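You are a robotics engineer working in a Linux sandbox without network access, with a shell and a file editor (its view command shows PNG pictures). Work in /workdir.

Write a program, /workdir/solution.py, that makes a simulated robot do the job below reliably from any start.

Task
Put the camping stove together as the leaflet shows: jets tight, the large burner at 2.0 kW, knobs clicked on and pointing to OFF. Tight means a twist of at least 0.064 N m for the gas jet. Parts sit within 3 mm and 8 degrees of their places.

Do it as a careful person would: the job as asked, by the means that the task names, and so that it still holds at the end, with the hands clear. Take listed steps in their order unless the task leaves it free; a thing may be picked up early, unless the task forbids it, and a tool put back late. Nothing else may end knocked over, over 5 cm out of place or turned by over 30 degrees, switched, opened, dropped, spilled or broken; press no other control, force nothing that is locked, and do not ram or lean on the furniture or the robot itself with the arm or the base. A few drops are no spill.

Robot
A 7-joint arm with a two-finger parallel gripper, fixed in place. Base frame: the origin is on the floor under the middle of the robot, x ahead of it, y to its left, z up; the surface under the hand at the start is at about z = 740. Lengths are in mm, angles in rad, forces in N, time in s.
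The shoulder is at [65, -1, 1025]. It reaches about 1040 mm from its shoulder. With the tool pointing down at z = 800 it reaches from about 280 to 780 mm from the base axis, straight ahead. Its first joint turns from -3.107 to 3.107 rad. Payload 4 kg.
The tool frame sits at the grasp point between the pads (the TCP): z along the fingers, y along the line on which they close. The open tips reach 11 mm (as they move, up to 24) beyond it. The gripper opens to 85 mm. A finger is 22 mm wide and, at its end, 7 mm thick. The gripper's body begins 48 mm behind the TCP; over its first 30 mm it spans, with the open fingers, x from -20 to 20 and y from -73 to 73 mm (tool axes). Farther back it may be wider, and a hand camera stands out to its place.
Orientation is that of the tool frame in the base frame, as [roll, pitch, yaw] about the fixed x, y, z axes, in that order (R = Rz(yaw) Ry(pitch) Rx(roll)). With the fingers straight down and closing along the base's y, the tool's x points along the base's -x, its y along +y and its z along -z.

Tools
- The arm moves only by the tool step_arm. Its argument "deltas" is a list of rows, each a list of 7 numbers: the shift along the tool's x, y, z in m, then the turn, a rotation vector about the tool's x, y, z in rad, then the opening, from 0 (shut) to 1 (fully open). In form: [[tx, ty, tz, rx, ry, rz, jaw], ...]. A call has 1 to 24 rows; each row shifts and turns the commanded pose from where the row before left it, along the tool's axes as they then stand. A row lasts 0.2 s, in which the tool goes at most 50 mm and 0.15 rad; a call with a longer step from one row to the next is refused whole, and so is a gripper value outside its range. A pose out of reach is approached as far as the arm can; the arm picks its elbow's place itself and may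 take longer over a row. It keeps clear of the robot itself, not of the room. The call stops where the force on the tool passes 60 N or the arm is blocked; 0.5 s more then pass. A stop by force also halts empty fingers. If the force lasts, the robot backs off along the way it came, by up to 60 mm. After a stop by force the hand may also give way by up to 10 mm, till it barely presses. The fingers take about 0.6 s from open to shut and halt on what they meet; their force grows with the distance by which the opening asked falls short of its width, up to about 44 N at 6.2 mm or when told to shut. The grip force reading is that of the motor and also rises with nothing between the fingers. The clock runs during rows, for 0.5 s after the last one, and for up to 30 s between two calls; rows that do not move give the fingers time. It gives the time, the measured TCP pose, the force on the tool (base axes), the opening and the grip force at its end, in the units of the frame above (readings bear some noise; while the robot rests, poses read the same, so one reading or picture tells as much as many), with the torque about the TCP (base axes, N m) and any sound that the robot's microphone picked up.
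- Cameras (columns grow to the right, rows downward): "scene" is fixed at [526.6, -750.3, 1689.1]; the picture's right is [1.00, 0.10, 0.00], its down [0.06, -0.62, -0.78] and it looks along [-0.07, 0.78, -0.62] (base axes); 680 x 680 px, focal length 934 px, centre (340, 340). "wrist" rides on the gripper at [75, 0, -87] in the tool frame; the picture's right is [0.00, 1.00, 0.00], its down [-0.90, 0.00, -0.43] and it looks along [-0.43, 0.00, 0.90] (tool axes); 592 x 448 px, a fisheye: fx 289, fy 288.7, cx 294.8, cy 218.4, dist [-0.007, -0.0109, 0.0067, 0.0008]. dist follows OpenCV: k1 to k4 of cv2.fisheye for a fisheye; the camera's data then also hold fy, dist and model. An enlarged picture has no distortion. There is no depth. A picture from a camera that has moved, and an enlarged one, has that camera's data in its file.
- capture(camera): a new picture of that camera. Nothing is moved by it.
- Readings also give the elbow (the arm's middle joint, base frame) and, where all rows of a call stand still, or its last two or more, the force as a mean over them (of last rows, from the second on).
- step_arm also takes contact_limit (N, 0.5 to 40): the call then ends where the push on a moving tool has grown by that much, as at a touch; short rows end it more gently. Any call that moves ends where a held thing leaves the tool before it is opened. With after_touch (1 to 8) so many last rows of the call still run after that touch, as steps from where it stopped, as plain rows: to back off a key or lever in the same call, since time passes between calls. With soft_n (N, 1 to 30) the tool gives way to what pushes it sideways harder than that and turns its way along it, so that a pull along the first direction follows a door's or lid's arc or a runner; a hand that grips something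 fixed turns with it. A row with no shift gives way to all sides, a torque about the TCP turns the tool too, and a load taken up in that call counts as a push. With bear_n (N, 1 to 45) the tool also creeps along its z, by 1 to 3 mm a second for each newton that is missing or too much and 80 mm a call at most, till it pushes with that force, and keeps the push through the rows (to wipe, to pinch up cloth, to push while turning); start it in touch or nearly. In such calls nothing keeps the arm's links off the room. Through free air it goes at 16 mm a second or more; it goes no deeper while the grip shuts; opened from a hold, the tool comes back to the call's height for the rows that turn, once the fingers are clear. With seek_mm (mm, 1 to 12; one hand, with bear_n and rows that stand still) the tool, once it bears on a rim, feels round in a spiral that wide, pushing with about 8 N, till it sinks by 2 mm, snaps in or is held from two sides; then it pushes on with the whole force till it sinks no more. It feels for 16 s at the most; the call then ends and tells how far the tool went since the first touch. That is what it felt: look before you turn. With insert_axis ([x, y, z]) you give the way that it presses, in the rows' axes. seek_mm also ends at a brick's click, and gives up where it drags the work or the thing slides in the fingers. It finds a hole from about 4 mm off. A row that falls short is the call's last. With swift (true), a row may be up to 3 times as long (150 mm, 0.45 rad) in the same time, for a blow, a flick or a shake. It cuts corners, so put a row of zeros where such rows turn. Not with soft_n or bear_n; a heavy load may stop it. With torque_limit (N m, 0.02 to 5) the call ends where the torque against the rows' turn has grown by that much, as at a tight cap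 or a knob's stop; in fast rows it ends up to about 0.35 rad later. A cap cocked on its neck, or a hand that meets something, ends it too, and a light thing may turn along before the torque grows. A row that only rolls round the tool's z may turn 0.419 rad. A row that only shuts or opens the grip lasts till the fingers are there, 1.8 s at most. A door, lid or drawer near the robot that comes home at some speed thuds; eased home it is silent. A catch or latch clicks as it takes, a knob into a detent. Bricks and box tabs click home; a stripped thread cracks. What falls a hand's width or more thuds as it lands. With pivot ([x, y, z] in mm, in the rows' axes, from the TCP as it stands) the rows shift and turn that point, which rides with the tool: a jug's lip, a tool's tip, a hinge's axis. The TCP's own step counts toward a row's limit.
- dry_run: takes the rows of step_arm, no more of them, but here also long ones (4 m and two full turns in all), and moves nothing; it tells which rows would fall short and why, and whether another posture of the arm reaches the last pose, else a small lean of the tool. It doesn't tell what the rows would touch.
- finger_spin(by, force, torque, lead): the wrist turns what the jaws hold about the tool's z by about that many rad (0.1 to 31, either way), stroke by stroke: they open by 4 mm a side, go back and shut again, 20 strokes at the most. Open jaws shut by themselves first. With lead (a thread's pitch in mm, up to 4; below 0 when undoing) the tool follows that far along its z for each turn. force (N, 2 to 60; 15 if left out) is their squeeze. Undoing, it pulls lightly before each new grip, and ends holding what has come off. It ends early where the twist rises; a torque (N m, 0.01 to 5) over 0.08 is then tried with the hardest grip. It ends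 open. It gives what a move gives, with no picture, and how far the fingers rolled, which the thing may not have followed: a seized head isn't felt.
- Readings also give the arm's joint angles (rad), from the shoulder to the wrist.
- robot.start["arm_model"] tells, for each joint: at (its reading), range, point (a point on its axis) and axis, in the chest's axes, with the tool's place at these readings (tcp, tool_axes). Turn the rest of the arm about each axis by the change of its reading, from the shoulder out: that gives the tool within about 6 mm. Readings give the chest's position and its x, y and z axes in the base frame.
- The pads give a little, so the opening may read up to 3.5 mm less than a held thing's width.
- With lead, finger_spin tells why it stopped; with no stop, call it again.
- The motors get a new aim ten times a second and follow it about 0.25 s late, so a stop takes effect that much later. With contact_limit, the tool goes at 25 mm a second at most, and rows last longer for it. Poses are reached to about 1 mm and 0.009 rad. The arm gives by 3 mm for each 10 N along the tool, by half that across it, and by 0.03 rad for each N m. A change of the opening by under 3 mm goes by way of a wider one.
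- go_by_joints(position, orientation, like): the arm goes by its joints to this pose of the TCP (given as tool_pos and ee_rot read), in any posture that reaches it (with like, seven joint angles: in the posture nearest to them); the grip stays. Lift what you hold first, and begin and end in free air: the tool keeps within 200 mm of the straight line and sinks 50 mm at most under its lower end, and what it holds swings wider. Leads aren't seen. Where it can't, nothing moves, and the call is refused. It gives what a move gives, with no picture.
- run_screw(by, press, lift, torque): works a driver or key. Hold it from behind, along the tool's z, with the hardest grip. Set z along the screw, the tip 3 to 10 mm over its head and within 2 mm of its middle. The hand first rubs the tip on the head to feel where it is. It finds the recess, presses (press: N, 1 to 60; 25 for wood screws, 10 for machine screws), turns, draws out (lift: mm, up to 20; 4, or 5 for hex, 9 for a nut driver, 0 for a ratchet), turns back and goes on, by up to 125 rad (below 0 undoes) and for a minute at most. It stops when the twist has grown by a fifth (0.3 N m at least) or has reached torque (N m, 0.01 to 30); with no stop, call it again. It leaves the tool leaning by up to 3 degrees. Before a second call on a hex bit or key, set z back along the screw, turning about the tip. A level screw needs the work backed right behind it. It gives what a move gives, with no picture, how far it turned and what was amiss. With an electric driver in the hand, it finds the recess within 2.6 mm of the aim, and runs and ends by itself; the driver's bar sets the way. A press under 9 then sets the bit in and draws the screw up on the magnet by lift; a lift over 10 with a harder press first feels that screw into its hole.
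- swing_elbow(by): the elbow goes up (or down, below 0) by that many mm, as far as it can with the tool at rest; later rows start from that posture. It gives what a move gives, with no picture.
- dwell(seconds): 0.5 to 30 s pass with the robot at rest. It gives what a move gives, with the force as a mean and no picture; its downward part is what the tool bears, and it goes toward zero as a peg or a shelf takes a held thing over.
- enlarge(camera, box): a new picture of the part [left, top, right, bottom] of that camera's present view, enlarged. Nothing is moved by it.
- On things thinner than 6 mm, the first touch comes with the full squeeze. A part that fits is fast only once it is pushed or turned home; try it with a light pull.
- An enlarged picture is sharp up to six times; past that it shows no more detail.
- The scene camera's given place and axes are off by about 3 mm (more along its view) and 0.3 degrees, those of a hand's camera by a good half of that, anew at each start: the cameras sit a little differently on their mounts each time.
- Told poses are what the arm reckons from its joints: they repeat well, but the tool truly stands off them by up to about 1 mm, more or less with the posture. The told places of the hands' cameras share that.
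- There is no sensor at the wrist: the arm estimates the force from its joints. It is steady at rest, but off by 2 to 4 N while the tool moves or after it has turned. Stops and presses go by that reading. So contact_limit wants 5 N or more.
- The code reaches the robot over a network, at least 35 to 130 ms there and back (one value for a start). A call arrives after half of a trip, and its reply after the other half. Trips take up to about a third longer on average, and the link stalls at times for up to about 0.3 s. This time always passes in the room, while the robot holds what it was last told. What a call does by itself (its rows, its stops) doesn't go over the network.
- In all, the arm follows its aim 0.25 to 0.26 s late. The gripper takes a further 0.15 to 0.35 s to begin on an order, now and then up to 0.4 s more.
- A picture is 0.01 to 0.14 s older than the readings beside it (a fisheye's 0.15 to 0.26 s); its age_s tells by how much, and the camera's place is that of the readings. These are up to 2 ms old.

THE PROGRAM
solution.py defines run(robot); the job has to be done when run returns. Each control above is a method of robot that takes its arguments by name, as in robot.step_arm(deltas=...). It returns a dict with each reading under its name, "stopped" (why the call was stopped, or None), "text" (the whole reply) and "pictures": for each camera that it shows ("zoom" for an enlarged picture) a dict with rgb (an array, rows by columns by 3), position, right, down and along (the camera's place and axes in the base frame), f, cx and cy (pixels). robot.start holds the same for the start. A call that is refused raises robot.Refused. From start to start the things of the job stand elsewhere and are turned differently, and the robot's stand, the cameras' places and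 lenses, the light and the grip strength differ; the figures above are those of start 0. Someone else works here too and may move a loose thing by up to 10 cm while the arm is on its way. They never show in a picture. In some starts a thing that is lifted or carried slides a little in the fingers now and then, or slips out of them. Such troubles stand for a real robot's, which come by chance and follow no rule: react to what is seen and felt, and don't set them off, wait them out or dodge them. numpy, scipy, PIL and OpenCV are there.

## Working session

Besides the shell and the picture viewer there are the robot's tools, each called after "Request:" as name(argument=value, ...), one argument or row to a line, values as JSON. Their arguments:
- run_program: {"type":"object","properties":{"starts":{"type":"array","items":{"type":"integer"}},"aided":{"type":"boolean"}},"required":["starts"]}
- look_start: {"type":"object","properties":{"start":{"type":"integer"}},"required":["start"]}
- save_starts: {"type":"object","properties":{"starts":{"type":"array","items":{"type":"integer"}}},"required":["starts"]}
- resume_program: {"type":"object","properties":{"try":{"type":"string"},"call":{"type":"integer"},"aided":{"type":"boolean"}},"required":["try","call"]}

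Start 0 reads:
clock: 0.0
tool_pos: [150.5, 434.9, 1039.0]
ee_rot: [3.14, 0.0, 3.14]
wrist_force: [0.0, 0.0, 0.0]
ft_torque: [0.0, 0.0, 0.0]
opening: 85.2
gripper_force: 0.0
joint angles: [1.3, 0.339, -0.089, 1.471, 0.03, 1.333, 1.749]
elbow: [101.9, 132.0, 1421.9]
chest position: [0.0, -0.0, 1024.8]
chest axes: [[1.0, 0.0, 0.0], [0.0, 1.0, 0.0], [0.0, 0.0, 1.0]]
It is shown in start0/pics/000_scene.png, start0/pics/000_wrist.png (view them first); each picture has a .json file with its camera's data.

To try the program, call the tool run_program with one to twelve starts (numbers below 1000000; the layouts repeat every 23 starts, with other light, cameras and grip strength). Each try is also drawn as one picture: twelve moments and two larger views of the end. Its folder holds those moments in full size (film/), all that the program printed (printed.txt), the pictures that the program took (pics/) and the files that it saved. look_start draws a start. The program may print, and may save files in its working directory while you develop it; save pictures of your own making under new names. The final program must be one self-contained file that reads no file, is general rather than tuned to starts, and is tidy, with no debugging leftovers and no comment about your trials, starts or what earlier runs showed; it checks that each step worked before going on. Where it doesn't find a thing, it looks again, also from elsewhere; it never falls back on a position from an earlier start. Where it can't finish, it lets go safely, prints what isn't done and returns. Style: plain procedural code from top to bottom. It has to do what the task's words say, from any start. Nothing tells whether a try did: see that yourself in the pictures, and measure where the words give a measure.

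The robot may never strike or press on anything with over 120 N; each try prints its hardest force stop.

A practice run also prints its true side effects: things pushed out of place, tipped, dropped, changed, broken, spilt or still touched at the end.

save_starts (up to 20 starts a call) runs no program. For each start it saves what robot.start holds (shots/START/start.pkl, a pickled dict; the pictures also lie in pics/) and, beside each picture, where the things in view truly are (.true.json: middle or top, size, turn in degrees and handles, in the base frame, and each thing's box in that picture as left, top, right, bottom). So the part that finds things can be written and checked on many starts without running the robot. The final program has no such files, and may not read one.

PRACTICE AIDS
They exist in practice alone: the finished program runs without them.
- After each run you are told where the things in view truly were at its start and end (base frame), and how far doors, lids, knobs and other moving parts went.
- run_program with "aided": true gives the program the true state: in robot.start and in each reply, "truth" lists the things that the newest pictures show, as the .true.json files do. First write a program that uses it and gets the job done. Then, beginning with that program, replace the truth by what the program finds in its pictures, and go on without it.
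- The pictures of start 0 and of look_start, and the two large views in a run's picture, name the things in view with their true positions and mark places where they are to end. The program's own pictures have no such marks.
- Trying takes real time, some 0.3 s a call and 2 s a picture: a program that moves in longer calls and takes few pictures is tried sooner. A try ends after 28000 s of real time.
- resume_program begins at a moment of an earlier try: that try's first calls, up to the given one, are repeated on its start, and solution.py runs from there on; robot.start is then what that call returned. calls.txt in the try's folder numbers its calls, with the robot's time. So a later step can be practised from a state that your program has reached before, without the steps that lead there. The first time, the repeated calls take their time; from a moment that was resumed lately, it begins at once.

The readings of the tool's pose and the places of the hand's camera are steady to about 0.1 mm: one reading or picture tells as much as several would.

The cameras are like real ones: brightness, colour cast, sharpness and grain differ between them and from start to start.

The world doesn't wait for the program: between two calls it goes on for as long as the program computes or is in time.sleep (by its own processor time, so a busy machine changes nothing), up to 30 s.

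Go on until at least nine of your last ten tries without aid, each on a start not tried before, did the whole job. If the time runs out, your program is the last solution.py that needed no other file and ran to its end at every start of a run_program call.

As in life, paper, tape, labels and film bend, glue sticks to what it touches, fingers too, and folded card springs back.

View /workdir/start0/pics/000_scene.png

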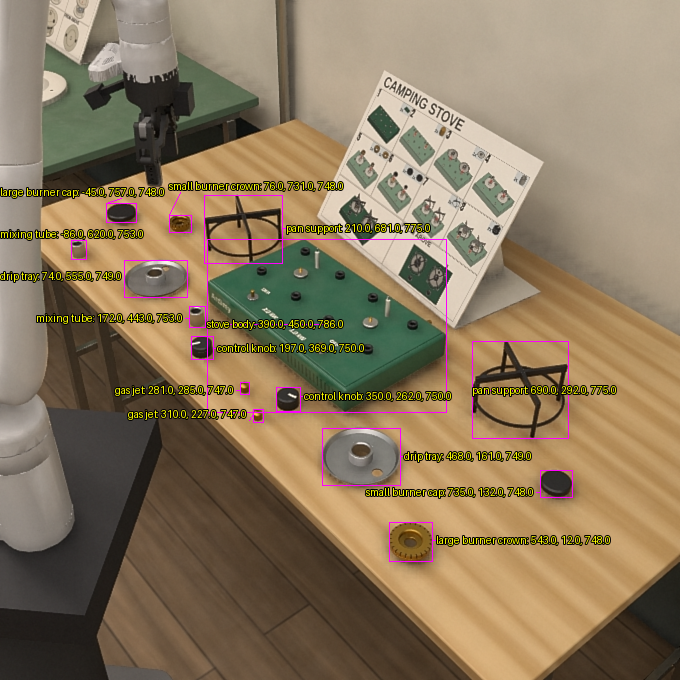

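View /workdir/start0/pics/000_wrist.png

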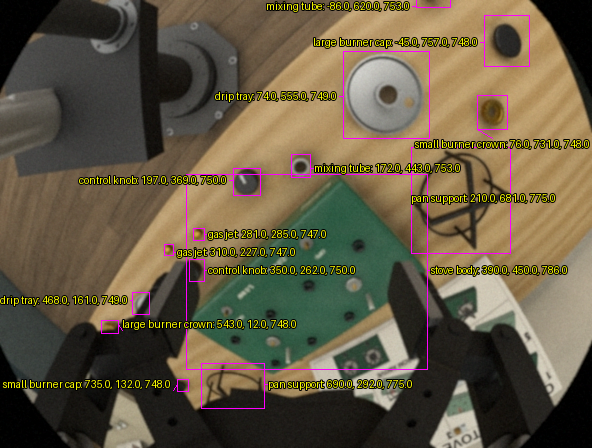

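```bash
cd /workdir; ls -laR . | head -50; cat start0/pics/*.json; nproc; free -g; python3 -c "import cv2,scipy,numpy;print(cv2.__version__,scipy.__version__,numpy.__version__)"; pip list 2>/dev/null
```

```text
.:
total 16
drwxr-xr-x  4 agent agent 4096 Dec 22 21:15 .
drwxr-xr-x 22 root  root  4096 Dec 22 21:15 ..
drwxr-xr-x  2 agent agent 4096 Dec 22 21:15 pics
drwxr-xr-x  3 agent agent 4096 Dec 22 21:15 start0

./pics:
total 8
drwxr-xr-x 2 agent agent 4096 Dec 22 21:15 .
drwxr-xr-x 4 agent agent 4096 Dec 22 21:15 ..

./start0:
total 12
drwxr-xr-x 3 agent agent 4096 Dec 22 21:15 .
drwxr-xr-x 4 agent agent 4096 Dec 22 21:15 ..
drwxr-xr-x 2 agent agent 4096 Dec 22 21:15 pics

./start0/pics:
total 1024
drwxr-xr-x 2 agent agent   4096 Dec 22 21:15 .
drwxr-xr-x 3 agent agent   4096 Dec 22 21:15 ..
-rw-r--r-- 1 agent agent    196 Jan  1  1970 000_scene.json
-rw-r--r-- 1 agent agent 619006 Jan  1  1970 000_scene.png
-rw-r--r-- 1 agent agent    268 Jan  1  1970 000_wrist.json
-rw-r--r-- 1 agent agent 409014 Jan  1  1970 000_wrist.png
{"position": [526.6, -750.3, 1689.1], "right": [0.9954, 0.0955, 0.0], "down": [0.0596, -0.6215, -0.7812], "along": [-0.0746, 0.7776, -0.6243], "f": 934.1, "cx": 340.0, "cy": 340.0, "age_s": 0.041}{"position": [76.4, 435.2, 1126.4], "right": [0.0014, 1.0, 0.0026], "down": [0.9022, -0.0025, 0.4313], "along": [0.4313, 0.0017, -0.9022], "f": 289.0, "cx": 294.8, "cy": 218.4, "fy": 288.7, "dist": [-0.007, -0.0109, 0.0067, 0.0008], "model": "fisheye", "age_s": 0.218}2
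               total        used        free      shared  buff/cache   available
Mem:               3           0           3           0           0           3
Swap:              0           0           0
4.12.0 1.16.1 2.3.5
```

Request:
save_starts(
  starts=[0,1,2,3,4,5,6,7,8,9,10,11,12,13,14,15,16,17,18,19],
)

```text
shots/0: start.pkl, pics/000_scene.true.json, pics/000_wrist.true.json
shots/1: start.pkl, pics/000_scene.true.json, pics/000_wrist.true.json
shots/2: start.pkl, pics/000_scene.true.json, pics/000_wrist.true.json
shots/3: start.pkl, pics/000_scene.true.json, pics/000_wrist.true.json
shots/4: start.pkl, pics/000_scene.true.json, pics/000_wrist.true.json
shots/5: start.pkl, pics/000_scene.true.json, pics/000_wrist.true.json
shots/6: start.pkl, pics/000_scene.true.json, pics/000_wrist.true.json
shots/7: start.pkl, pics/000_scene.true.json, pics/000_wrist.true.json
shots/8: start.pkl, pics/000_scene.true.json, pics/000_wrist.true.json
shots/9: start.pkl, pics/000_scene.true.json, pics/000_wrist.true.json
shots/10: start.pkl, pics/000_scene.true.json, pics/000_wrist.true.json
shots/11: start.pkl, pics/000_scene.true.json, pics/000_wrist.true.json
shots/12: start.pkl, pics/000_scene.true.json, pics/000_wrist.true.json
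shots/13: start.pkl, pics/000_scene.true.json, pics/000_wrist.true.json
shots/14: start.pkl, pics/000_scene.true.json, pics/000_wrist.true.json
shots/15: start.pkl, pics/000_scene.true.json, pics/000_wrist.true.json
shots/16: start.pkl, pics/000_scene.true.json, pics/000_wrist.true.json
shots/17: start.pkl, pics/000_scene.true.json, pics/000_wrist.true.json
shots/18: start.pkl, pics/000_scene.true.json, pics/000_wrist.true.json
shots/19: start.pkl, pics/000_scene.true.json, pics/000_wrist.true.json
```

Request:
look_start(
  start=1,
)

```text
clock: 0.0
tool_pos: [419.8, 179.7, 1083.9]
ee_rot: [-3.14, -0.002, 3.141]
wrist_force: [0.0, 0.0, 0.0]
ft_torque: [0.0, 0.0, 0.0]
opening: 85.3
gripper_force: 0.0
joint angles: [-0.068, 0.291, -0.719, 1.47, 0.192, 1.456, 2.489]
elbow: [176.1, -14.9, 1429.1]
chest position: [-0.0, -0.0, 1024.8]
chest axes: [[1.0, 0.0, 0.0], [0.0, 1.0, 0.0], [0.0, 0.0, 1.0]]
pictures: runs/002_start1/pics/000_scene.png, runs/002_start1/pics/000_wrist.png
```

```bash
cd /workdir; ls -R shots/0; cat shots/0/pics/000_scene.true.json; echo; python3 -c "
import pickle
s=pickle.load(open('shots/0/start.pkl','rb'))
for k,v in s.items():
    if k!='pictures': print(k,v)
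for k,v in s['pictures'].items(): print(k,{a:(b if a!='rgb' else b.shape) for a,b in v.items()})
"
```

```text
shots/0:
pics
start.pkl

shots/0/pics:
000_scene.json
000_scene.png
000_scene.true.json
000_wrist.json
000_wrist.png
000_wrist.true.json
{"time_s": 0.0, "things": [{"name": "stove body", "centre": [390.0, 450.0, 786.0], "size": [360.0, 232.0, 92.0], "yaw": -44.0, "tilt": 0, "foot_top_z": [740.0, 832.0], "box": [207, 239, 446, 412]}, {"name": "drip tray", "centre": [74.0, 555.0, 749.0], "size": [108.0, 108.0, 18.0], "yaw": -12.0, "tilt": 0, "foot_top_z": [740.0, 758.0], "box": [124, 260, 187, 297]}, {"name": "mixing tube", "centre": [-86.0, 620.0, 753.0], "size": [23.0, 23.0, 26.0], "yaw": -157.0, "tilt": 0, "foot_top_z": [740.0, 766.0], "box": [71, 240, 86, 259]}, {"name": "large burner crown", "centre": [543.0, 12.0, 748.0], "size": [52.0, 52.0, 16.0], "yaw": 48.0, "tilt": 0, "foot_top_z": [740.0, 756.0], "box": [389, 522, 432, 561]}, {"name": "large burner cap", "centre": [-45.0, 757.0, 748.0], "size": [56.0, 56.0, 16.0], "yaw": -75.0, "tilt": 0, "foot_top_z": [740.0, 756.0], "box": [106, 203, 136, 222]}, {"name": "pan support", "centre": [210.0, 681.0, 775.0], "size": [133.0, 133.0, 70.0], "yaw": -25.0, "tilt": 0, "foot_top_z": [740.0, 810.0], "box": [204, 195, 282, 263]}, {"name": "drip tray", "centre": [468.0, 161.0, 749.0], "size": [108.0, 108.0, 18.0], "yaw": -137.0, "tilt": 0, "foot_top_z": [740.0, 758.0], "box": [322, 428, 400, 485]}, {"name": "mixing tube", "centre": [172.0, 443.0, 753.0], "size": [23.0, 23.0, 26.0], "yaw": -9.0, "tilt": 0, "foot_top_z": [740.0, 766.0], "box": [189, 306, 205, 327]}, {"name": "small burner crown", "centre": [76.0, 731.0, 748.0], "size": [39.0, 39.0, 16.0], "yaw": 161.0, "tilt": 0, "foot_top_z": [740.0, 756.0], "box": [169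, 215, 191, 232]}, {"name": "small burner cap", "centre": [735.0, 132.0, 748.0], "size": [42.0, 42.0, 16.0], "yaw": -120.0, "tilt": 0, "foot_top_z": [740.0, 756.0], "box": [540, 470, 572, 497]}, {"name": "pan support", "centre": [690.0, 292.0, 775.0], "size": [133.0, 133.0, 70.0], "yaw": -118.0, "tilt": 0, "foot_top_z": [740.0, 810.0], "box": [472, 341, 568, 438]}, {"name": "gas jet", "centre": [281.0, 285.0, 747.0], "size": [14.0, 14.0, 14.0], "yaw": -87.0, "tilt": 0, "foot_top_z": [740.0, 754.0], "box": [240, 382, 249, 394]}, {"name": "control knob", "centre": [197.0, 369.0, 750.0], "size": [34.0, 34.0, 20.0], "yaw": 116.0, "tilt": 0, "foot_top_z": [740.0, 760.0], "box": [191, 336, 213, 359]}, {"name": "gas jet", "centre": [310.0, 227.0, 747.0], "size": [14.0, 14.0, 14.0], "yaw": -103.0, "tilt": 0, "foot_top_z": [740.0, 754.0], "box": [253, 409, 263, 422]}, {"name": "control knob", "centre": [350.0, 262.0, 750.0], "size": [34.0, 34.0, 20.0], "yaw": -118.0, "tilt": 0, "foot_top_z": [740.0, 760.0], "box": [276, 387, 300, 411]}]}
stopped None
text clock: 0.0
tool_pos: [150.5, 434.9, 1039.0]
ee_rot: [3.14, 0.0, 3.14]
wrist_force: [0.0, 0.0, 0.0]
ft_torque: [0.0, 0.0, 0.0]
opening: 85.2
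gripper_force: 0.0
joint angles: [1.3, 0.339, -0.089, 1.471, 0.03, 1.333, 1.749]
elbow: [101.9, 132.0, 1421.9]
chest position: [0.0, -0.0, 1024.8]
chest axes: [[1.0, 0.0, 0.0], [0.0, 1.0, 0.0], [0.0, 0.0, 1.0]]
clock 0.0
tool_pos [150.5, 434.9, 1039.0]
ee_rot [3.14, 0.0, 3.14]
wrist_force [0.0, 0.0, 0.0]
ft_torque [0.0, 0.0, 0.0]
opening 85.2
gripper_force 0.0
joint angles [1.3, 0.339, -0.089, 1.471, 0.03, 1.333, 1.749]
elbow [101.9, 132.0, 1421.9]
chest position [0.0, -0.0, 1024.8]
chest axes [[1.0, 0.0, 0.0], [0.0, 1.0, 0.0], [0.0, 0.0, 1.0]]
arm_model {'at': [1.2994, 0.33772, -0.08919, 1.47096, 0.02985, 1.33256, 1.74865], 'range': [[-3.05433, 3.05433], [-2.19911, 2.19911], [-3.05433, 3.05433], [0.03491, 2.53073], [-3.05433, 3.05433], [-2.04204, 2.04204], [-3.05433, 3.05433]], 'point': [[60.0, 0.0, -128.4], [65.2, -1.4, 0.0], [90.0, 64.0, 198.5], [102.4, 132.4, 397.2], [132.5, 332.9, 348.5], [150.7, 434.2, 323.7], [150.5, 434.6, 156.3]], 'axis': [[0.0, 0.0, 1.0], [-0.9634, 0.268, 0.0], [-0.0888, -0.3192, -0.9435], [-0.9821, 0.186, 0.0295], [-0.1742, -0.9564, 0.2343], [-0.9838, 0.1793, 0.0005], [0.0002, -0.0018, 1.0]], 'slides': [False, False, False, False, False, False, False], 'tcp': [150.5, 434.8, 14.2], 'tool_axes': [[-1.0, 0.0023, 0.0002], [0.0023, 1.0, 0.0018], [-0.0002, 0.0018, -1.0]]}
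scene {'position': array([ 526.6, -750.3, 1689.1]), 'right': array([0.9954, 0.0955, 0.    ]), 'down': array([ 0.0596, -0.6215, -0.7812]), 'along': array([-0.0746,  0.7776, -0.6243]), 'f': 934.1, 'cx': 340.0, 'cy': 340.0, 'age_s': 0.041, 'rgb': (680, 680, 3)}
wrist {'position': array([  76.4,  435.2, 1126.4]), 'right': array([0.0014, 1.    , 0.0026]), 'down': array([ 0.9022, -0.0025,  0.4313]), 'along': array([ 0.4313,  0.0017, -0.9022]), 'f': 289.0, 'cx': 294.8, 'cy': 218.4, 'fy': 288.7, 'dist': array([-0.007 , -0.0109,  0.0067,  0.0008]), 'model': 'fisheye', 'age_s': 0.218, 'rgb': (448, 592, 3)}
```

View /workdir/runs/002_start1/pics/000_scene.png

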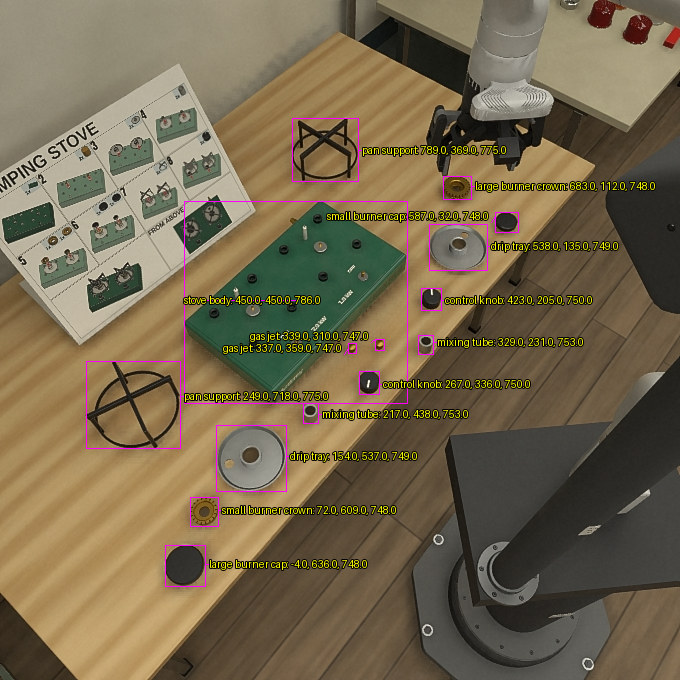

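Request:
save_starts(
  starts=[20,21,22],
)

```text
shots/20: start.pkl, pics/000_scene.true.json, pics/000_wrist.true.json
shots/21: start.pkl, pics/000_scene.true.json, pics/000_wrist.true.json
shots/22: start.pkl, pics/000_scene.true.json, pics/000_wrist.true.json
```

```bash
cd /workdir; mkdir -p tmp; cat > tmp/mont.py <<'E'
import pickle,numpy as np,cv2,json
ims=[]
for i in range(23):
    s=pickle.load(open(f'shots/{i}/start.pkl','rb'))
    im=s['pictures']['scene']['rgb'][:,:,::-1].copy()
    cv2.putText(im,str(i),(10,40),0,1.3,(0,0,255),3)
    ims.append(cv2.resize(im,(680,680)))
    t=json.load(open(f'shots/{i}/pics/000_scene.true.json'))['things']
    p=s['pictures']['scene']; w=s['pictures']['wrist']
    print(i,s['tool_pos'],s['chest position'],p['position'],p['f'],p['rgb'].shape,w['f'],w['rgb'].shape,len(t),t[0]['centre'],t[0]['size'],t[0]['yaw'],t[0]['foot_top_z'])
ims.append(ims[0]*0)
for k in range(4):
    a=ims[k*6:k*6+6]
    cv2.imwrite(f'tmp/m{k}.png',np.vstack([np.hstack(a[:3]),np.hstack(a[3:])]))
E
python3 tmp/mont.py
cat > solution.py <<'E'
import numpy as np, cv2
def run(robot):
    for i,b in enumerate([[315,65,575,325],[345,70,460,185],[430,110,545,225],[325,140,440,255],[395,195,510,310],[205,230,335,360],[320,270,450,400],[225,365,315,455]]):
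        r=robot.enlarge(camera='scene',box=b)
        print(r['text'], {k:(v if k!='rgb' else v.shape) for k,v in r['pictures']['zoom'].items()})
E
```

```text
0 [150.5, 434.9, 1039.0] [0.0, -0.0, 1024.8] [ 526.6 -750.3 1689.1] 934.1 (680, 680, 3) 289.0 (448, 592, 3) 15 [390.0, 450.0, 786.0] [360.0, 232.0, 92.0] -44.0 [740.0, 832.0]
1 [419.8, 179.7, 1083.9] [-0.0, -0.0, 1024.8] [-223.2  429.4 1751.2] 659.3 (680, 680, 3) 289.0 (448, 592, 3) 15 [450.0, 450.0, 786.0] [360.0, 232.0, 92.0] -45.0 [740.0, 832.0]
2 [445.7, 169.4, 1025.4] [0.1, 0.0, 1024.7] [-310.8  482.6 1739.2] 624.2 (680, 680, 3) 289.0 (448, 592, 3) 15 [401.0, 538.0, 786.0] [360.0, 232.0, 92.0] -46.0 [740.0, 832.0]
3 [299.5, 349.1, 1026.5] [0.1, -0.1, 1024.9] [-1113.1   469.1  1929.3] 934.1 (680, 680, 3) 289.0 (448, 592, 3) 15 [419.0, 486.0, 786.0] [360.0, 232.0, 92.0] -44.0 [740.0, 832.0]
4 [475.9, 262.6, 1042.0] [-0.0, 0.0, 1025.0] [-670.4  606.4 1848.7] 844.4 (680, 680, 3) 289.0 (448, 592, 3) 15 [379.0, 520.0, 786.0] [360.0, 232.0, 92.0] -45.0 [740.0, 832.0]
5 [348.0, 240.0, 1082.5] [-0.1, -0.0, 1024.7] [-433.3  644.1 1423.6] 650.4 (680, 680, 3) 289.0 (448, 592, 3) 15 [485.0, 485.0, 786.0] [360.0, 232.0, 92.0] -45.0 [740.0, 832.0]
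6 [538.5, 72.1, 1010.0] [-0.1, -0.0, 1024.9] [-423.7  444.1 1546.7] 647.5 (680, 680, 3) 289.0 (448, 592, 3) 15 [430.0, 493.0, 786.0] [360.0, 232.0, 92.0] -45.0 [740.0, 832.0]
7 [462.2, 286.2, 1036.0] [0.3, 0.0, 1024.8] [-447.4  528.2 1596.7] 641.2 (680, 680, 3) 289.0 (448, 592, 3) 16 [391.0, 458.0, 786.0] [360.0, 232.0, 92.0] -45.0 [740.0, 832.0]
8 [64.2, 440.7, 1053.5] [0.1, 0.1, 1024.7] [ 674.3 -245.  1562.3] 657.0 (680, 680, 3) 289.0 (448, 592, 3) 15 [344.0, 471.0, 786.0] [360.0, 232.0, 92.0] -44.0 [740.0, 832.0]
9 [427.7, 169.1, 1059.1] [0.1, 0.0, 1024.9] [-344.7  525.8 1651.7] 616.1 (680, 680, 3) 289.0 (448, 592, 3) 15 [407.0, 484.0, 786.0] [360.0, 232.0, 92.0] -46.0 [740.0, 832.0]
10 [462.9, 219.6, 1045.9] [-0.0, 0.0, 1024.8] [-257.3  448.7 1738.2] 715.6 (680, 680, 3) 289.0 (448, 592, 3) 15 [450.0, 450.0, 786.0] [360.0, 232.0, 92.0] -45.0 [740.0, 832.0]
11 [215.5, 405.9, 1037.8] [0.0, 0.0, 1024.5] [ 685.4 -660.9 1619.2] 924.2 (680, 680, 3) 289.0 (448, 592, 3) 15 [485.0, 556.0, 786.0] [360.0, 232.0, 92.0] -45.0 [740.0, 832.0]
12 [420.8, 185.6, 1093.8] [-0.0, 0.1, 1024.8] [-666.1  624.1 1846. ] 881.8 (680, 680, 3) 289.0 (448, 592, 3) 15 [467.0, 534.0, 786.0] [360.0, 232.0, 92.0] -46.0 [740.0, 832.0]
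13 [527.1, -131.6, 1017.3] [0.2, 0.1, 1024.6] [-356.6  451.5 1660.6] 675.3 (680, 680, 3) 289.0 (448, 592, 3) 15 [379.0, 450.0, 786.0] [360.0, 232.0, 92.0] -45.0 [740.0, 832.0]
14 [494.7, 29.6, 1063.7] [0.1, 0.2, 1024.9] [-779.7  691.1 1631.3] 914.5 (680, 680, 3) 289.0 (448, 592, 3) 15 [445.0, 443.0, 786.0] [360.0, 232.0, 92.0] -46.0 [740.0, 832.0]
15 [417.0, 193.8, 1084.8] [0.0, -0.4, 1025.0] [-297.3  528.6 1666.5] 655.4 (680, 680, 3) 289.0 (448, 592, 3) 15 [431.0, 496.0, 786.0] [360.0, 232.0, 92.0] -44.0 [740.0, 832.0]
16 [468.9, -20.2, 1058.3] [-0.0, 0.1, 1024.9] [-633.3  552.4 1864.8] 828.4 (680, 680, 3) 289.0 (448, 592, 3) 15 [425.0, 490.0, 786.0] [360.0, 232.0, 92.0] -46.0 [740.0, 832.0]
17 [102.3, 448.3, 1064.9] [-0.0, 0.1, 1024.8] [ 416.3 -201.2 1792.5] 631.2 (680, 680, 3) 289.0 (448, 592, 3) 15 [485.0, 485.0, 786.0] [360.0, 232.0, 92.0] -45.0 [740.0, 832.0]
18 [415.0, 197.5, 1021.5] [-0.1, -0.0, 1024.9] [-209.9  480.7 1731.2] 626.5 (680, 680, 3) 289.0 (448, 592, 3) 15 [452.0, 443.0, 786.0] [360.0, 232.0, 92.0] -45.0 [740.0, 832.0]
19 [221.2, 403.3, 1014.4] [0.1, 0.1, 1024.7] [-741.2  907.1 1737. ] 934.1 (680, 680, 3) 289.0 (448, 592, 3) 15 [414.0, 485.0, 786.0] [360.0, 232.0, 92.0] -45.0 [740.0, 832.0]
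20 [406.4, 214.2, 1094.5] [-0.1, 0.1, 1024.8] [ 426.7 -405.6 1495.1] 678.2 (680, 680, 3) 289.0 (448, 592, 3) 15 [370.0, 502.0, 786.0] [360.0, 232.0, 92.0] -44.0 [740.0, 832.0]
21 [161.1, 340.1, 1089.8] [0.1, 0.2, 1024.6] [-288.1  760.2 1615.7] 669.4 (680, 680, 3) 289.0 (448, 592, 3) 15 [457.0, 548.0, 786.0] [360.0, 232.0, 92.0] -47.0 [740.0, 832.0]
22 [425.5, -13.6, 1075.9] [-0.1, 0.1, 1024.7] [-362.7  437.5 1633.2] 600.0 (680, 680, 3) 289.0 (448, 592, 3) 15 [403.0, 469.0, 786.0] [360.0, 232.0, 92.0] -46.0 [740.0, 832.0]
```

Request:
run_program(
  starts=[0],
  aided=true,
)

```text
start 0: the program ran to its end; ended at 1 s after 8 calls; force stops 0; side effects: none; picture: runs/004_start0/film.png
truly, at the start (base frame, mm): stove body middle [390.0, 450.0, 786.0], turned -44.0 degrees; drip tray middle [74.0, 555.0, 749.0], turned -12.0 degrees; mixing tube middle [-86.0, 620.0, 753.0], turned -157.0 degrees; large burner crown middle [543.0, 12.0, 748.0], turned 48.0 degrees; large burner cap middle [-45.0, 757.0, 748.0], turned -75.0 degrees; pan support middle [210.0, 681.0, 775.0], turned -25.0 degrees; drip tray middle [468.0, 161.0, 749.0], turned -137.0 degrees; mixing tube middle [172.0, 443.0, 753.0], turned -9.0 degrees; small burner crown middle [76.0, 731.0, 748.0], turned 161.0 degrees; small burner cap middle [735.0, 132.0, 748.0], turned -120.0 degrees; pan support middle [690.0, 292.0, 775.0], turned -118.0 degrees; gas jet middle [281.0, 285.0, 747.0], turned -87.0 degrees; control knob middle [197.0, 369.0, 750.0], turned 116.0 degrees; gas jet middle [310.0, 227.0, 747.0], turned -103.0 degrees; control knob middle [350.0, 262.0, 750.0], turned -118.0 degrees
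truly, at the end (base frame, mm): stove body middle [390.0, 450.0, 786.0], turned -44.0 degrees; drip tray middle [74.0, 555.0, 749.0], turned -12.0 degrees; mixing tube middle [-86.0, 620.0, 753.0], turned -157.0 degrees; large burner crown middle [543.0, 12.0, 748.0], turned 48.0 degrees; large burner cap middle [-45.0, 757.0, 748.0], turned -75.0 degrees; pan support middle [210.0, 681.0, 775.0], turned -25.0 degrees; drip tray middle [468.0, 161.0, 749.0], turned -137.0 degrees; mixing tube middle [172.0, 443.0, 753.0], turned -9.0 degrees; small burner crown middle [76.0, 731.0, 748.0], turned 161.0 degrees; small burner cap middle [735.0, 132.0, 748.0], turned -120.0 degrees; pan support middle [690.0, 292.0, 775.0], turned -118.0 degrees; gas jet middle [281.0, 285.0, 747.0], turned -87.0 degrees; control knob middle [197.0, 369.0, 750.0], turned 116.0 degrees; gas jet middle [310.0, 227.0, 747.0], turned -103.0 degrees; control knob middle [350.0, 262.0, 750.0], turned -118.0 degrees
2.62 times; it has an f, cx and cy of its own {'position': array([ 526.6, -750.3, 1689.1]), 'right': array([0.9954, 0.0955, 0.    ]), 'down': array([ 0.0596, -0.6215, -0.7812]), 'along': array([-0.0746,  0.7776, -0.6243]), 'f': 2443.1, 'cx': 65.4, 'cy': 719.2, 'age_s': 0.021, 'rgb': (680, 680, 3)}
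5.91 times; it has an f, cx and cy of its own {'position': array([ 526.6, -750.3, 1689.1]), 'right': array([0.9954, 0.0955, 0.    ]), 'down': array([ 0.0596, -0.6215, -0.7812]), 'along': array([-0.0746,  0.7776, -0.6243]), 'f': 5523.6, 'cx': -29.6, 'cy': 1596.5, 'age_s': 0.045, 'rgb': (680, 680, 3)}
5.91 times; it has an f, cx and cy of its own {'position': array([ 526.6, -750.3, 1689.1]), 'right': array([0.9954, 0.0955, 0.    ]), 'down': array([ 0.0596, -0.6215, -0.7812]), 'along': array([-0.0746,  0.7776, -0.6243]), 'f': 5523.6, 'cx': -532.2, 'cy': 1360.0, 'age_s': 0.035, 'rgb': (680, 680, 3)}
5.91 times; it has an f, cx and cy of its own {'position': array([ 526.6, -750.3, 1689.1]), 'right': array([0.9954, 0.0955, 0.    ]), 'down': array([ 0.0596, -0.6215, -0.7812]), 'along': array([-0.0746,  0.7776, -0.6243]), 'f': 5523.6, 'cx': 88.7, 'cy': 1182.6, 'age_s': 0.049, 'rgb': (680, 680, 3)}
5.91 times; it has an f, cx and cy of its own {'position': array([ 526.6, -750.3, 1689.1]), 'right': array([0.9954, 0.0955, 0.    ]), 'down': array([ 0.0596, -0.6215, -0.7812]), 'along': array([-0.0746,  0.7776, -0.6243]), 'f': 5523.6, 'cx': -325.2, 'cy': 857.4, 'age_s': 0.029, 'rgb': (680, 680, 3)}
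5.23 times; it has an f, cx and cy of its own {'position': array([ 526.6, -750.3, 1689.1]), 'right': array([0.9954, 0.0955, 0.    ]), 'down': array([ 0.0596, -0.6215, -0.7812]), 'along': array([-0.0746,  0.7776, -0.6243]), 'f': 4886.3, 'cx': 706.2, 'cy': 575.4, 'age_s': 0.043, 'rgb': (680, 680, 3)}
5.23 times; it has an f, cx and cy of its own {'position': array([ 526.6, -750.3, 1689.1]), 'right': array([0.9954, 0.0955, 0.    ]), 'down': array([ 0.0596, -0.6215, -0.7812]), 'along': array([-0.0746,  0.7776, -0.6243]), 'f': 4886.3, 'cx': 104.6, 'cy': 366.2, 'age_s': 0.043, 'rgb': (680, 680, 3)}
7.56 times; it has an f, cx and cy of its own {'position': array([ 526.6, -750.3, 1689.1]), 'right': array([0.9954, 0.0955, 0.    ]), 'down': array([ 0.0596, -0.6215, -0.7812]), 'along': array([-0.0746,  0.7776, -0.6243]), 'f': 7058.0, 'cx': 868.9, 'cy': -188.9, 'age_s': 0.033, 'rgb': (680, 680, 3)}
```

```bash
cd /workdir; ls -R runs/004_start0; python3 -c "
import cv2,glob,numpy as np
f=sorted(glob.glob('runs/004_start0/pics/*zoom.png'))
a=[cv2.imread(x) for x in f]
cv2.imwrite('tmp/a.png',np.vstack([np.hstack(a[1:3]),np.hstack(a[3:5])]))
cv2.imwrite('tmp/b.png',np.vstack([np.hstack([a[0],a[5]]),np.hstack(a[6:8])]))
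"
```

```text
runs/004_start0:
calls.txt
film
film.png
pics
printed.txt
solution.py

runs/004_start0/film:
00_0s.png
01_0s.png
02_0s.png
03_0s.png
04_0s.png
05_0s.png
06_1s.png
07_1s.png
08_1s.png
09_1s.png
10_1s.png
11_1s.png

runs/004_start0/pics:
000_scene.json
000_scene.png
000_wrist.json
000_wrist.png
001_zoom.json
001_zoom.png
002_zoom.json
002_zoom.png
003_zoom.json
003_zoom.png
004_zoom.json
004_zoom.png
005_zoom.json
005_zoom.png
006_zoom.json
006_zoom.png
007_zoom.json
007_zoom.png
008_zoom.json
008_zoom.png
```

View /workdir/tmp/a.png

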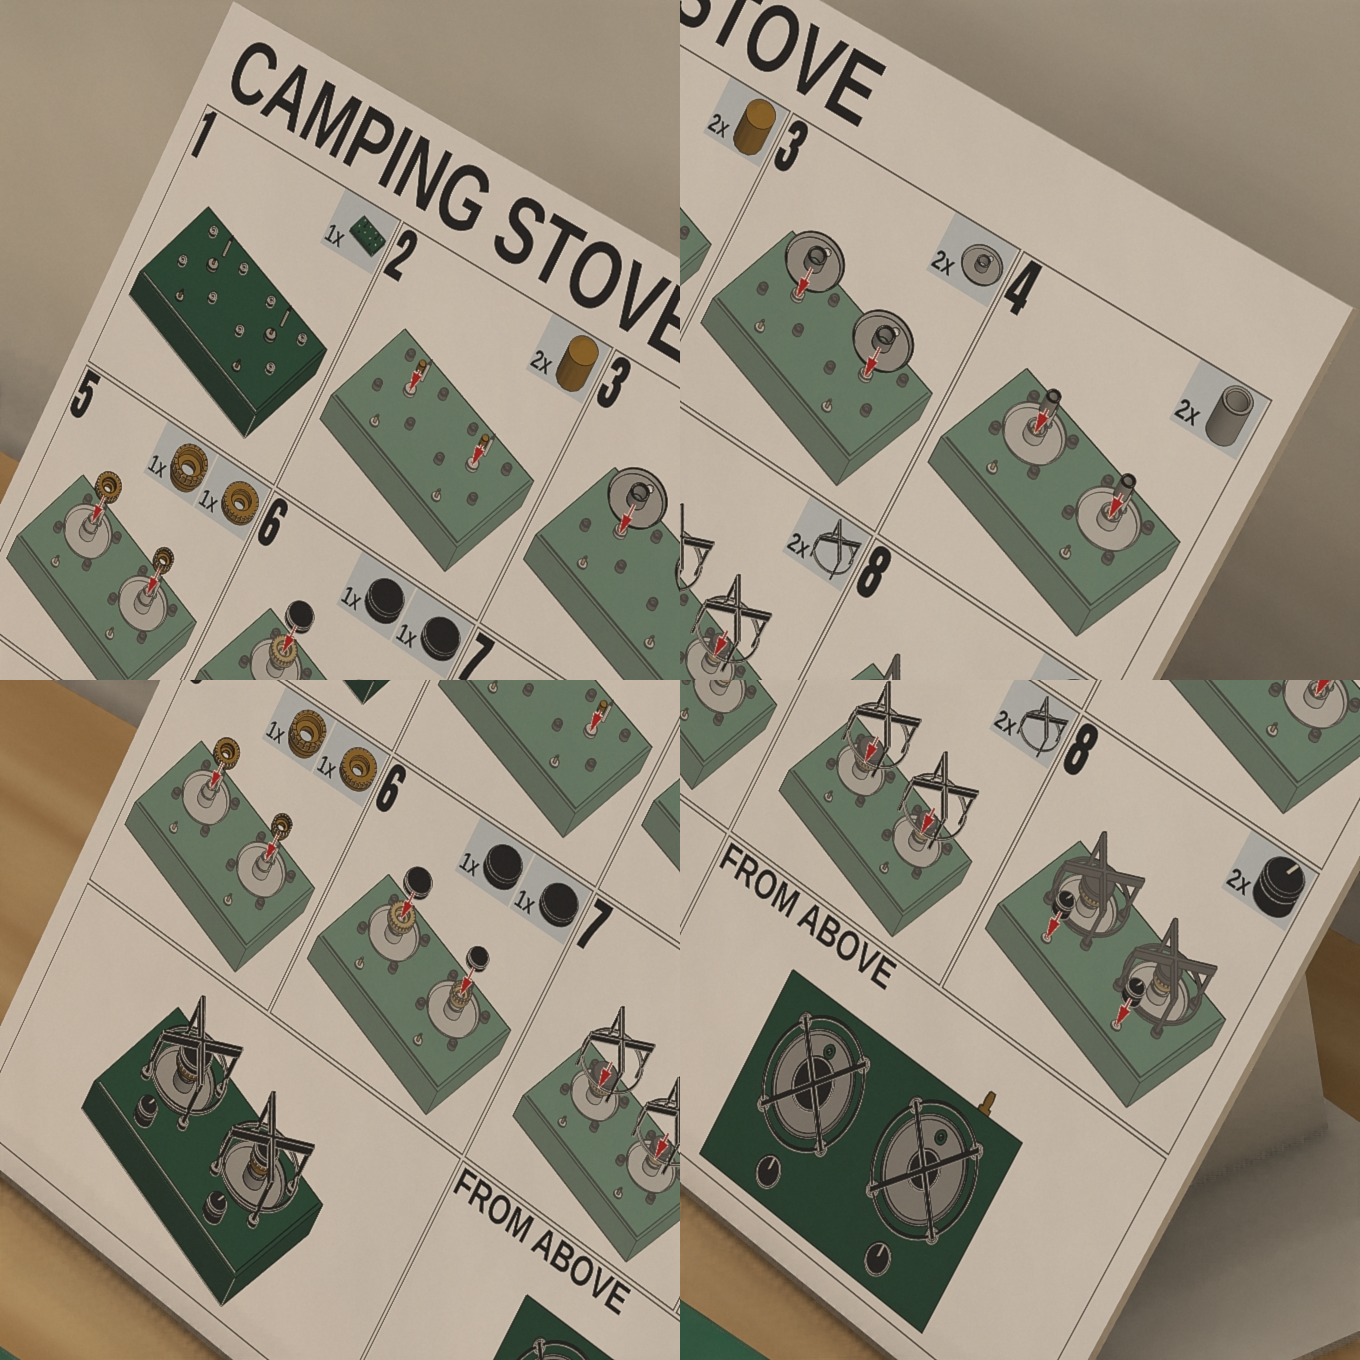

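View /workdir/tmp/b.png

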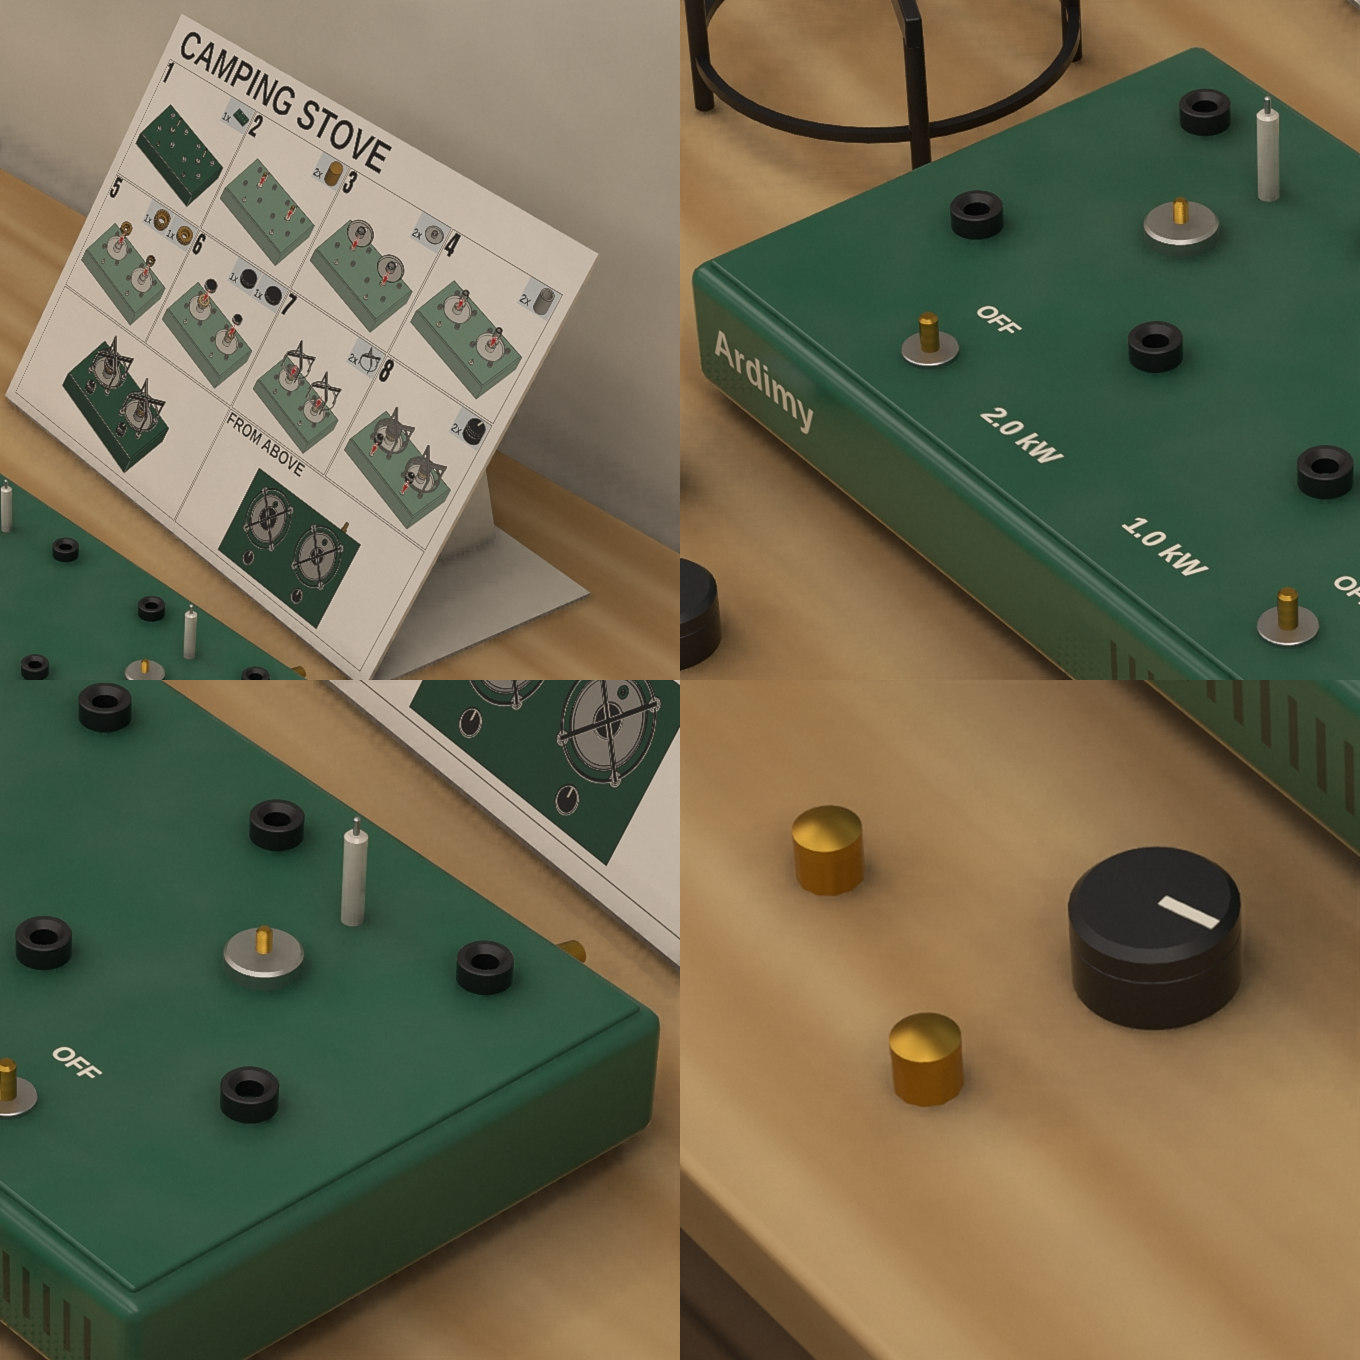

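View /workdir/tmp/m1.png

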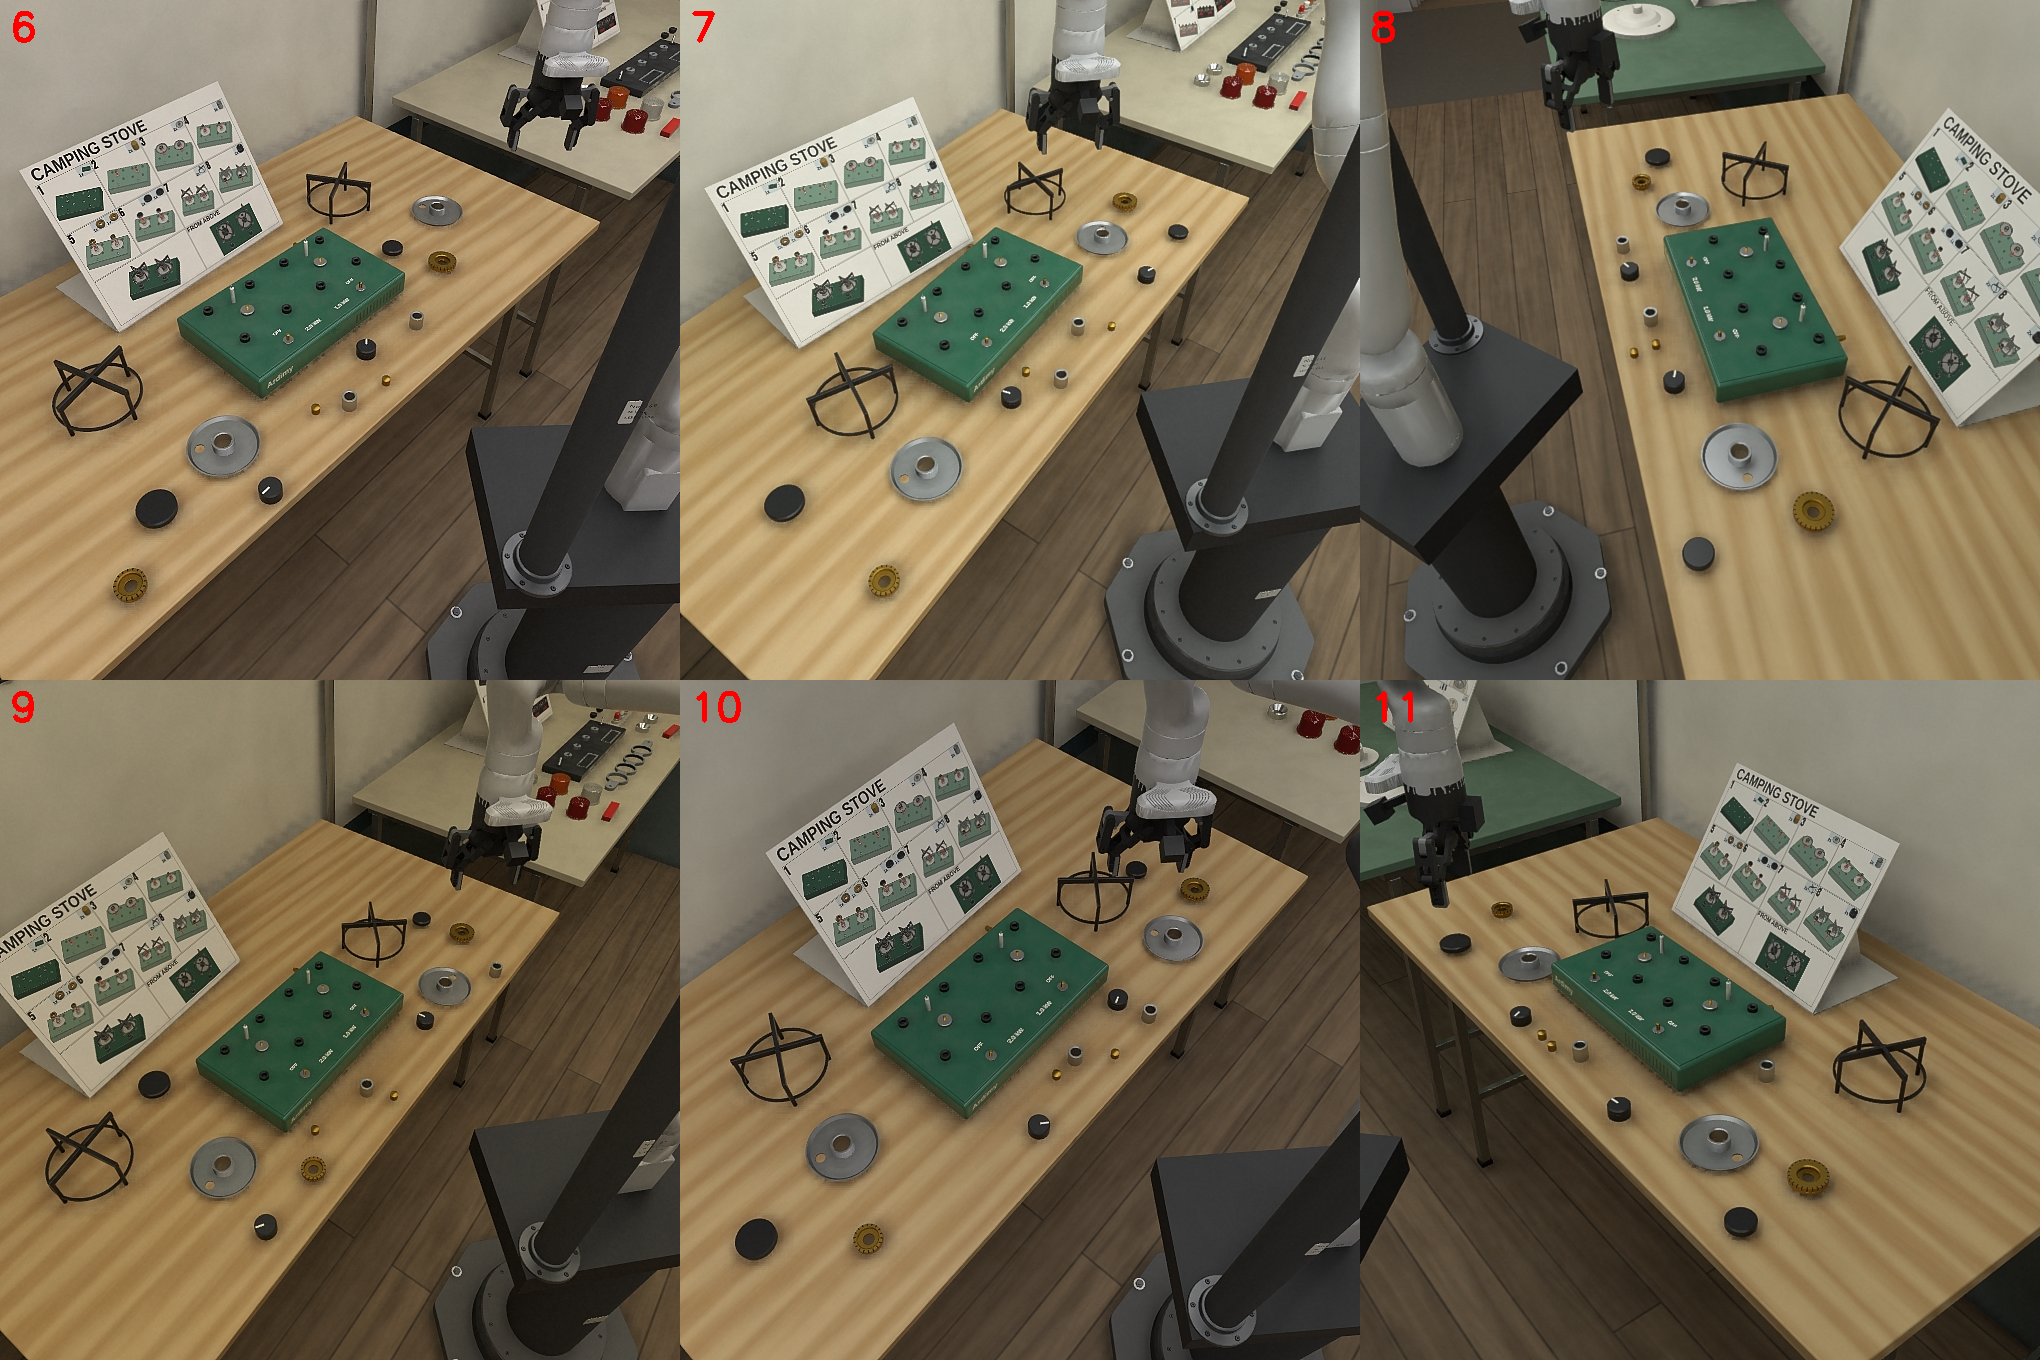

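```bash
cd /workdir; cat > tmp/rect.py <<'E'
import pickle,numpy as np,cv2,json
def proj(p,P):
    d=P-p['position']; z=d@p['along']
    return np.stack([p['cx']+p['f']*(d@p['right'])/z,p['cy']+p['f']*(d@p['down'])/z],-1)
ims=[];allp={}
for i in range(23):
    s=pickle.load(open(f'shots/{i}/start.pkl','rb'))
    t=json.load(open(f'shots/{i}/pics/000_scene.true.json'))['things']
    p=s['pictures']['scene']
    c=np.array(t[0]['centre']);a=np.radians(t[0]['yaw'])
    R=np.array([[np.cos(a),-np.sin(a)],[np.sin(a),np.cos(a)]])
    X,Y=np.meshgrid(np.arange(-190,190,1.1),np.arange(125,-125,-1.1))
    P=np.dstack([np.dstack([X,Y])@R.T+c[:2],X*0+790])
    uv=proj(p,P).astype(np.float32)-.5
    ims.append(cv2.remap(p['rgb'][:,:,::-1],uv[...,0],uv[...,1],cv2.INTER_CUBIC))
    for o in t[1:]:
        allp.setdefault(o['name'],[]).append([*((np.array(o['centre'][:2])-c[:2])@R),*o['centre'],np.hypot(*o['centre'][:2]),*o['size'],o['tilt']])
ims.append(ims[0]*0)
cv2.imwrite('tmp/a.png',np.vstack([np.hstack(ims[k*4:k*4+4]) for k in range(6)]))
np.set_printoptions(suppress=True,precision=0,linewidth=200)
for k,v in allp.items(): print(k,len(v),'\n  ',np.min(v,0),'\n  ',np.max(v,0))
E
python3 tmp/rect.py
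```

```text
drip tray 46 
   [-330. -217.   69.  108.  749.  495.  108.  108.   18.    0.] 
   [432. 107. 736. 681. 749. 777. 108. 108.  18.   0.]
mixing tube 46 
   [-460. -248.  -86.   53.  753.  400.   23.   23.   26.    0.] 
   [404.  14. 653. 696. 753. 770.  23.  23.  26.   0.]
large burner crown 23 
   [ 237. -223.  462.  -22.  748.  477.   52.   52.   16.    0.] 
   [492.  41. 767. 204. 748. 776.  52.  52.  16.   0.]
large burner cap 23 
   [-526. -197.  -87.  636.  748.  636.   56.   56.   16.    0.] 
   [-244.  138.  337.  853.  748.  861.   56.   56.   16.    0.]
pan support 46 
   [-412.  -48.  179.  207.  775.  666.  133.  133.   70.    0.] 
   [469. 202. 835. 865. 775. 916. 133. 133.  70.   0.]
small burner crown 23 
   [-523. -257.  -89.  496.  748.  512.   39.   39.   16.    0.] 
   [-203.   81.  188.  846.  748.  864.   39.   39.   16.    0.]
small burner cap 23 
   [ 199. -253.  454.   17.  748.  484.   42.   42.   16.    0.] 
   [469.  53. 760. 324. 748. 796.  42.  42.  16.   0.]
gas jet 46 
   [-156. -265.  156.  190.  747.  363.   14.   14.   14.    0.] 
   [ 226. -134.  454.  485.  747.  549.   14.   14.   14.    0.]
control knob 46 
   [-320. -271.   44.   89.  750.  411.   34.   34.   20.    0.] 
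   [296. -71. 556. 579. 750. 600.  34.  34.  20.   0.]
leaflet 1 
   [-33. 266. 556. 669. 873. 870. 420. 193. 265.   0.] 
   [-33. 266. 556. 669. 873. 870. 420. 193. 265.   0.]
```

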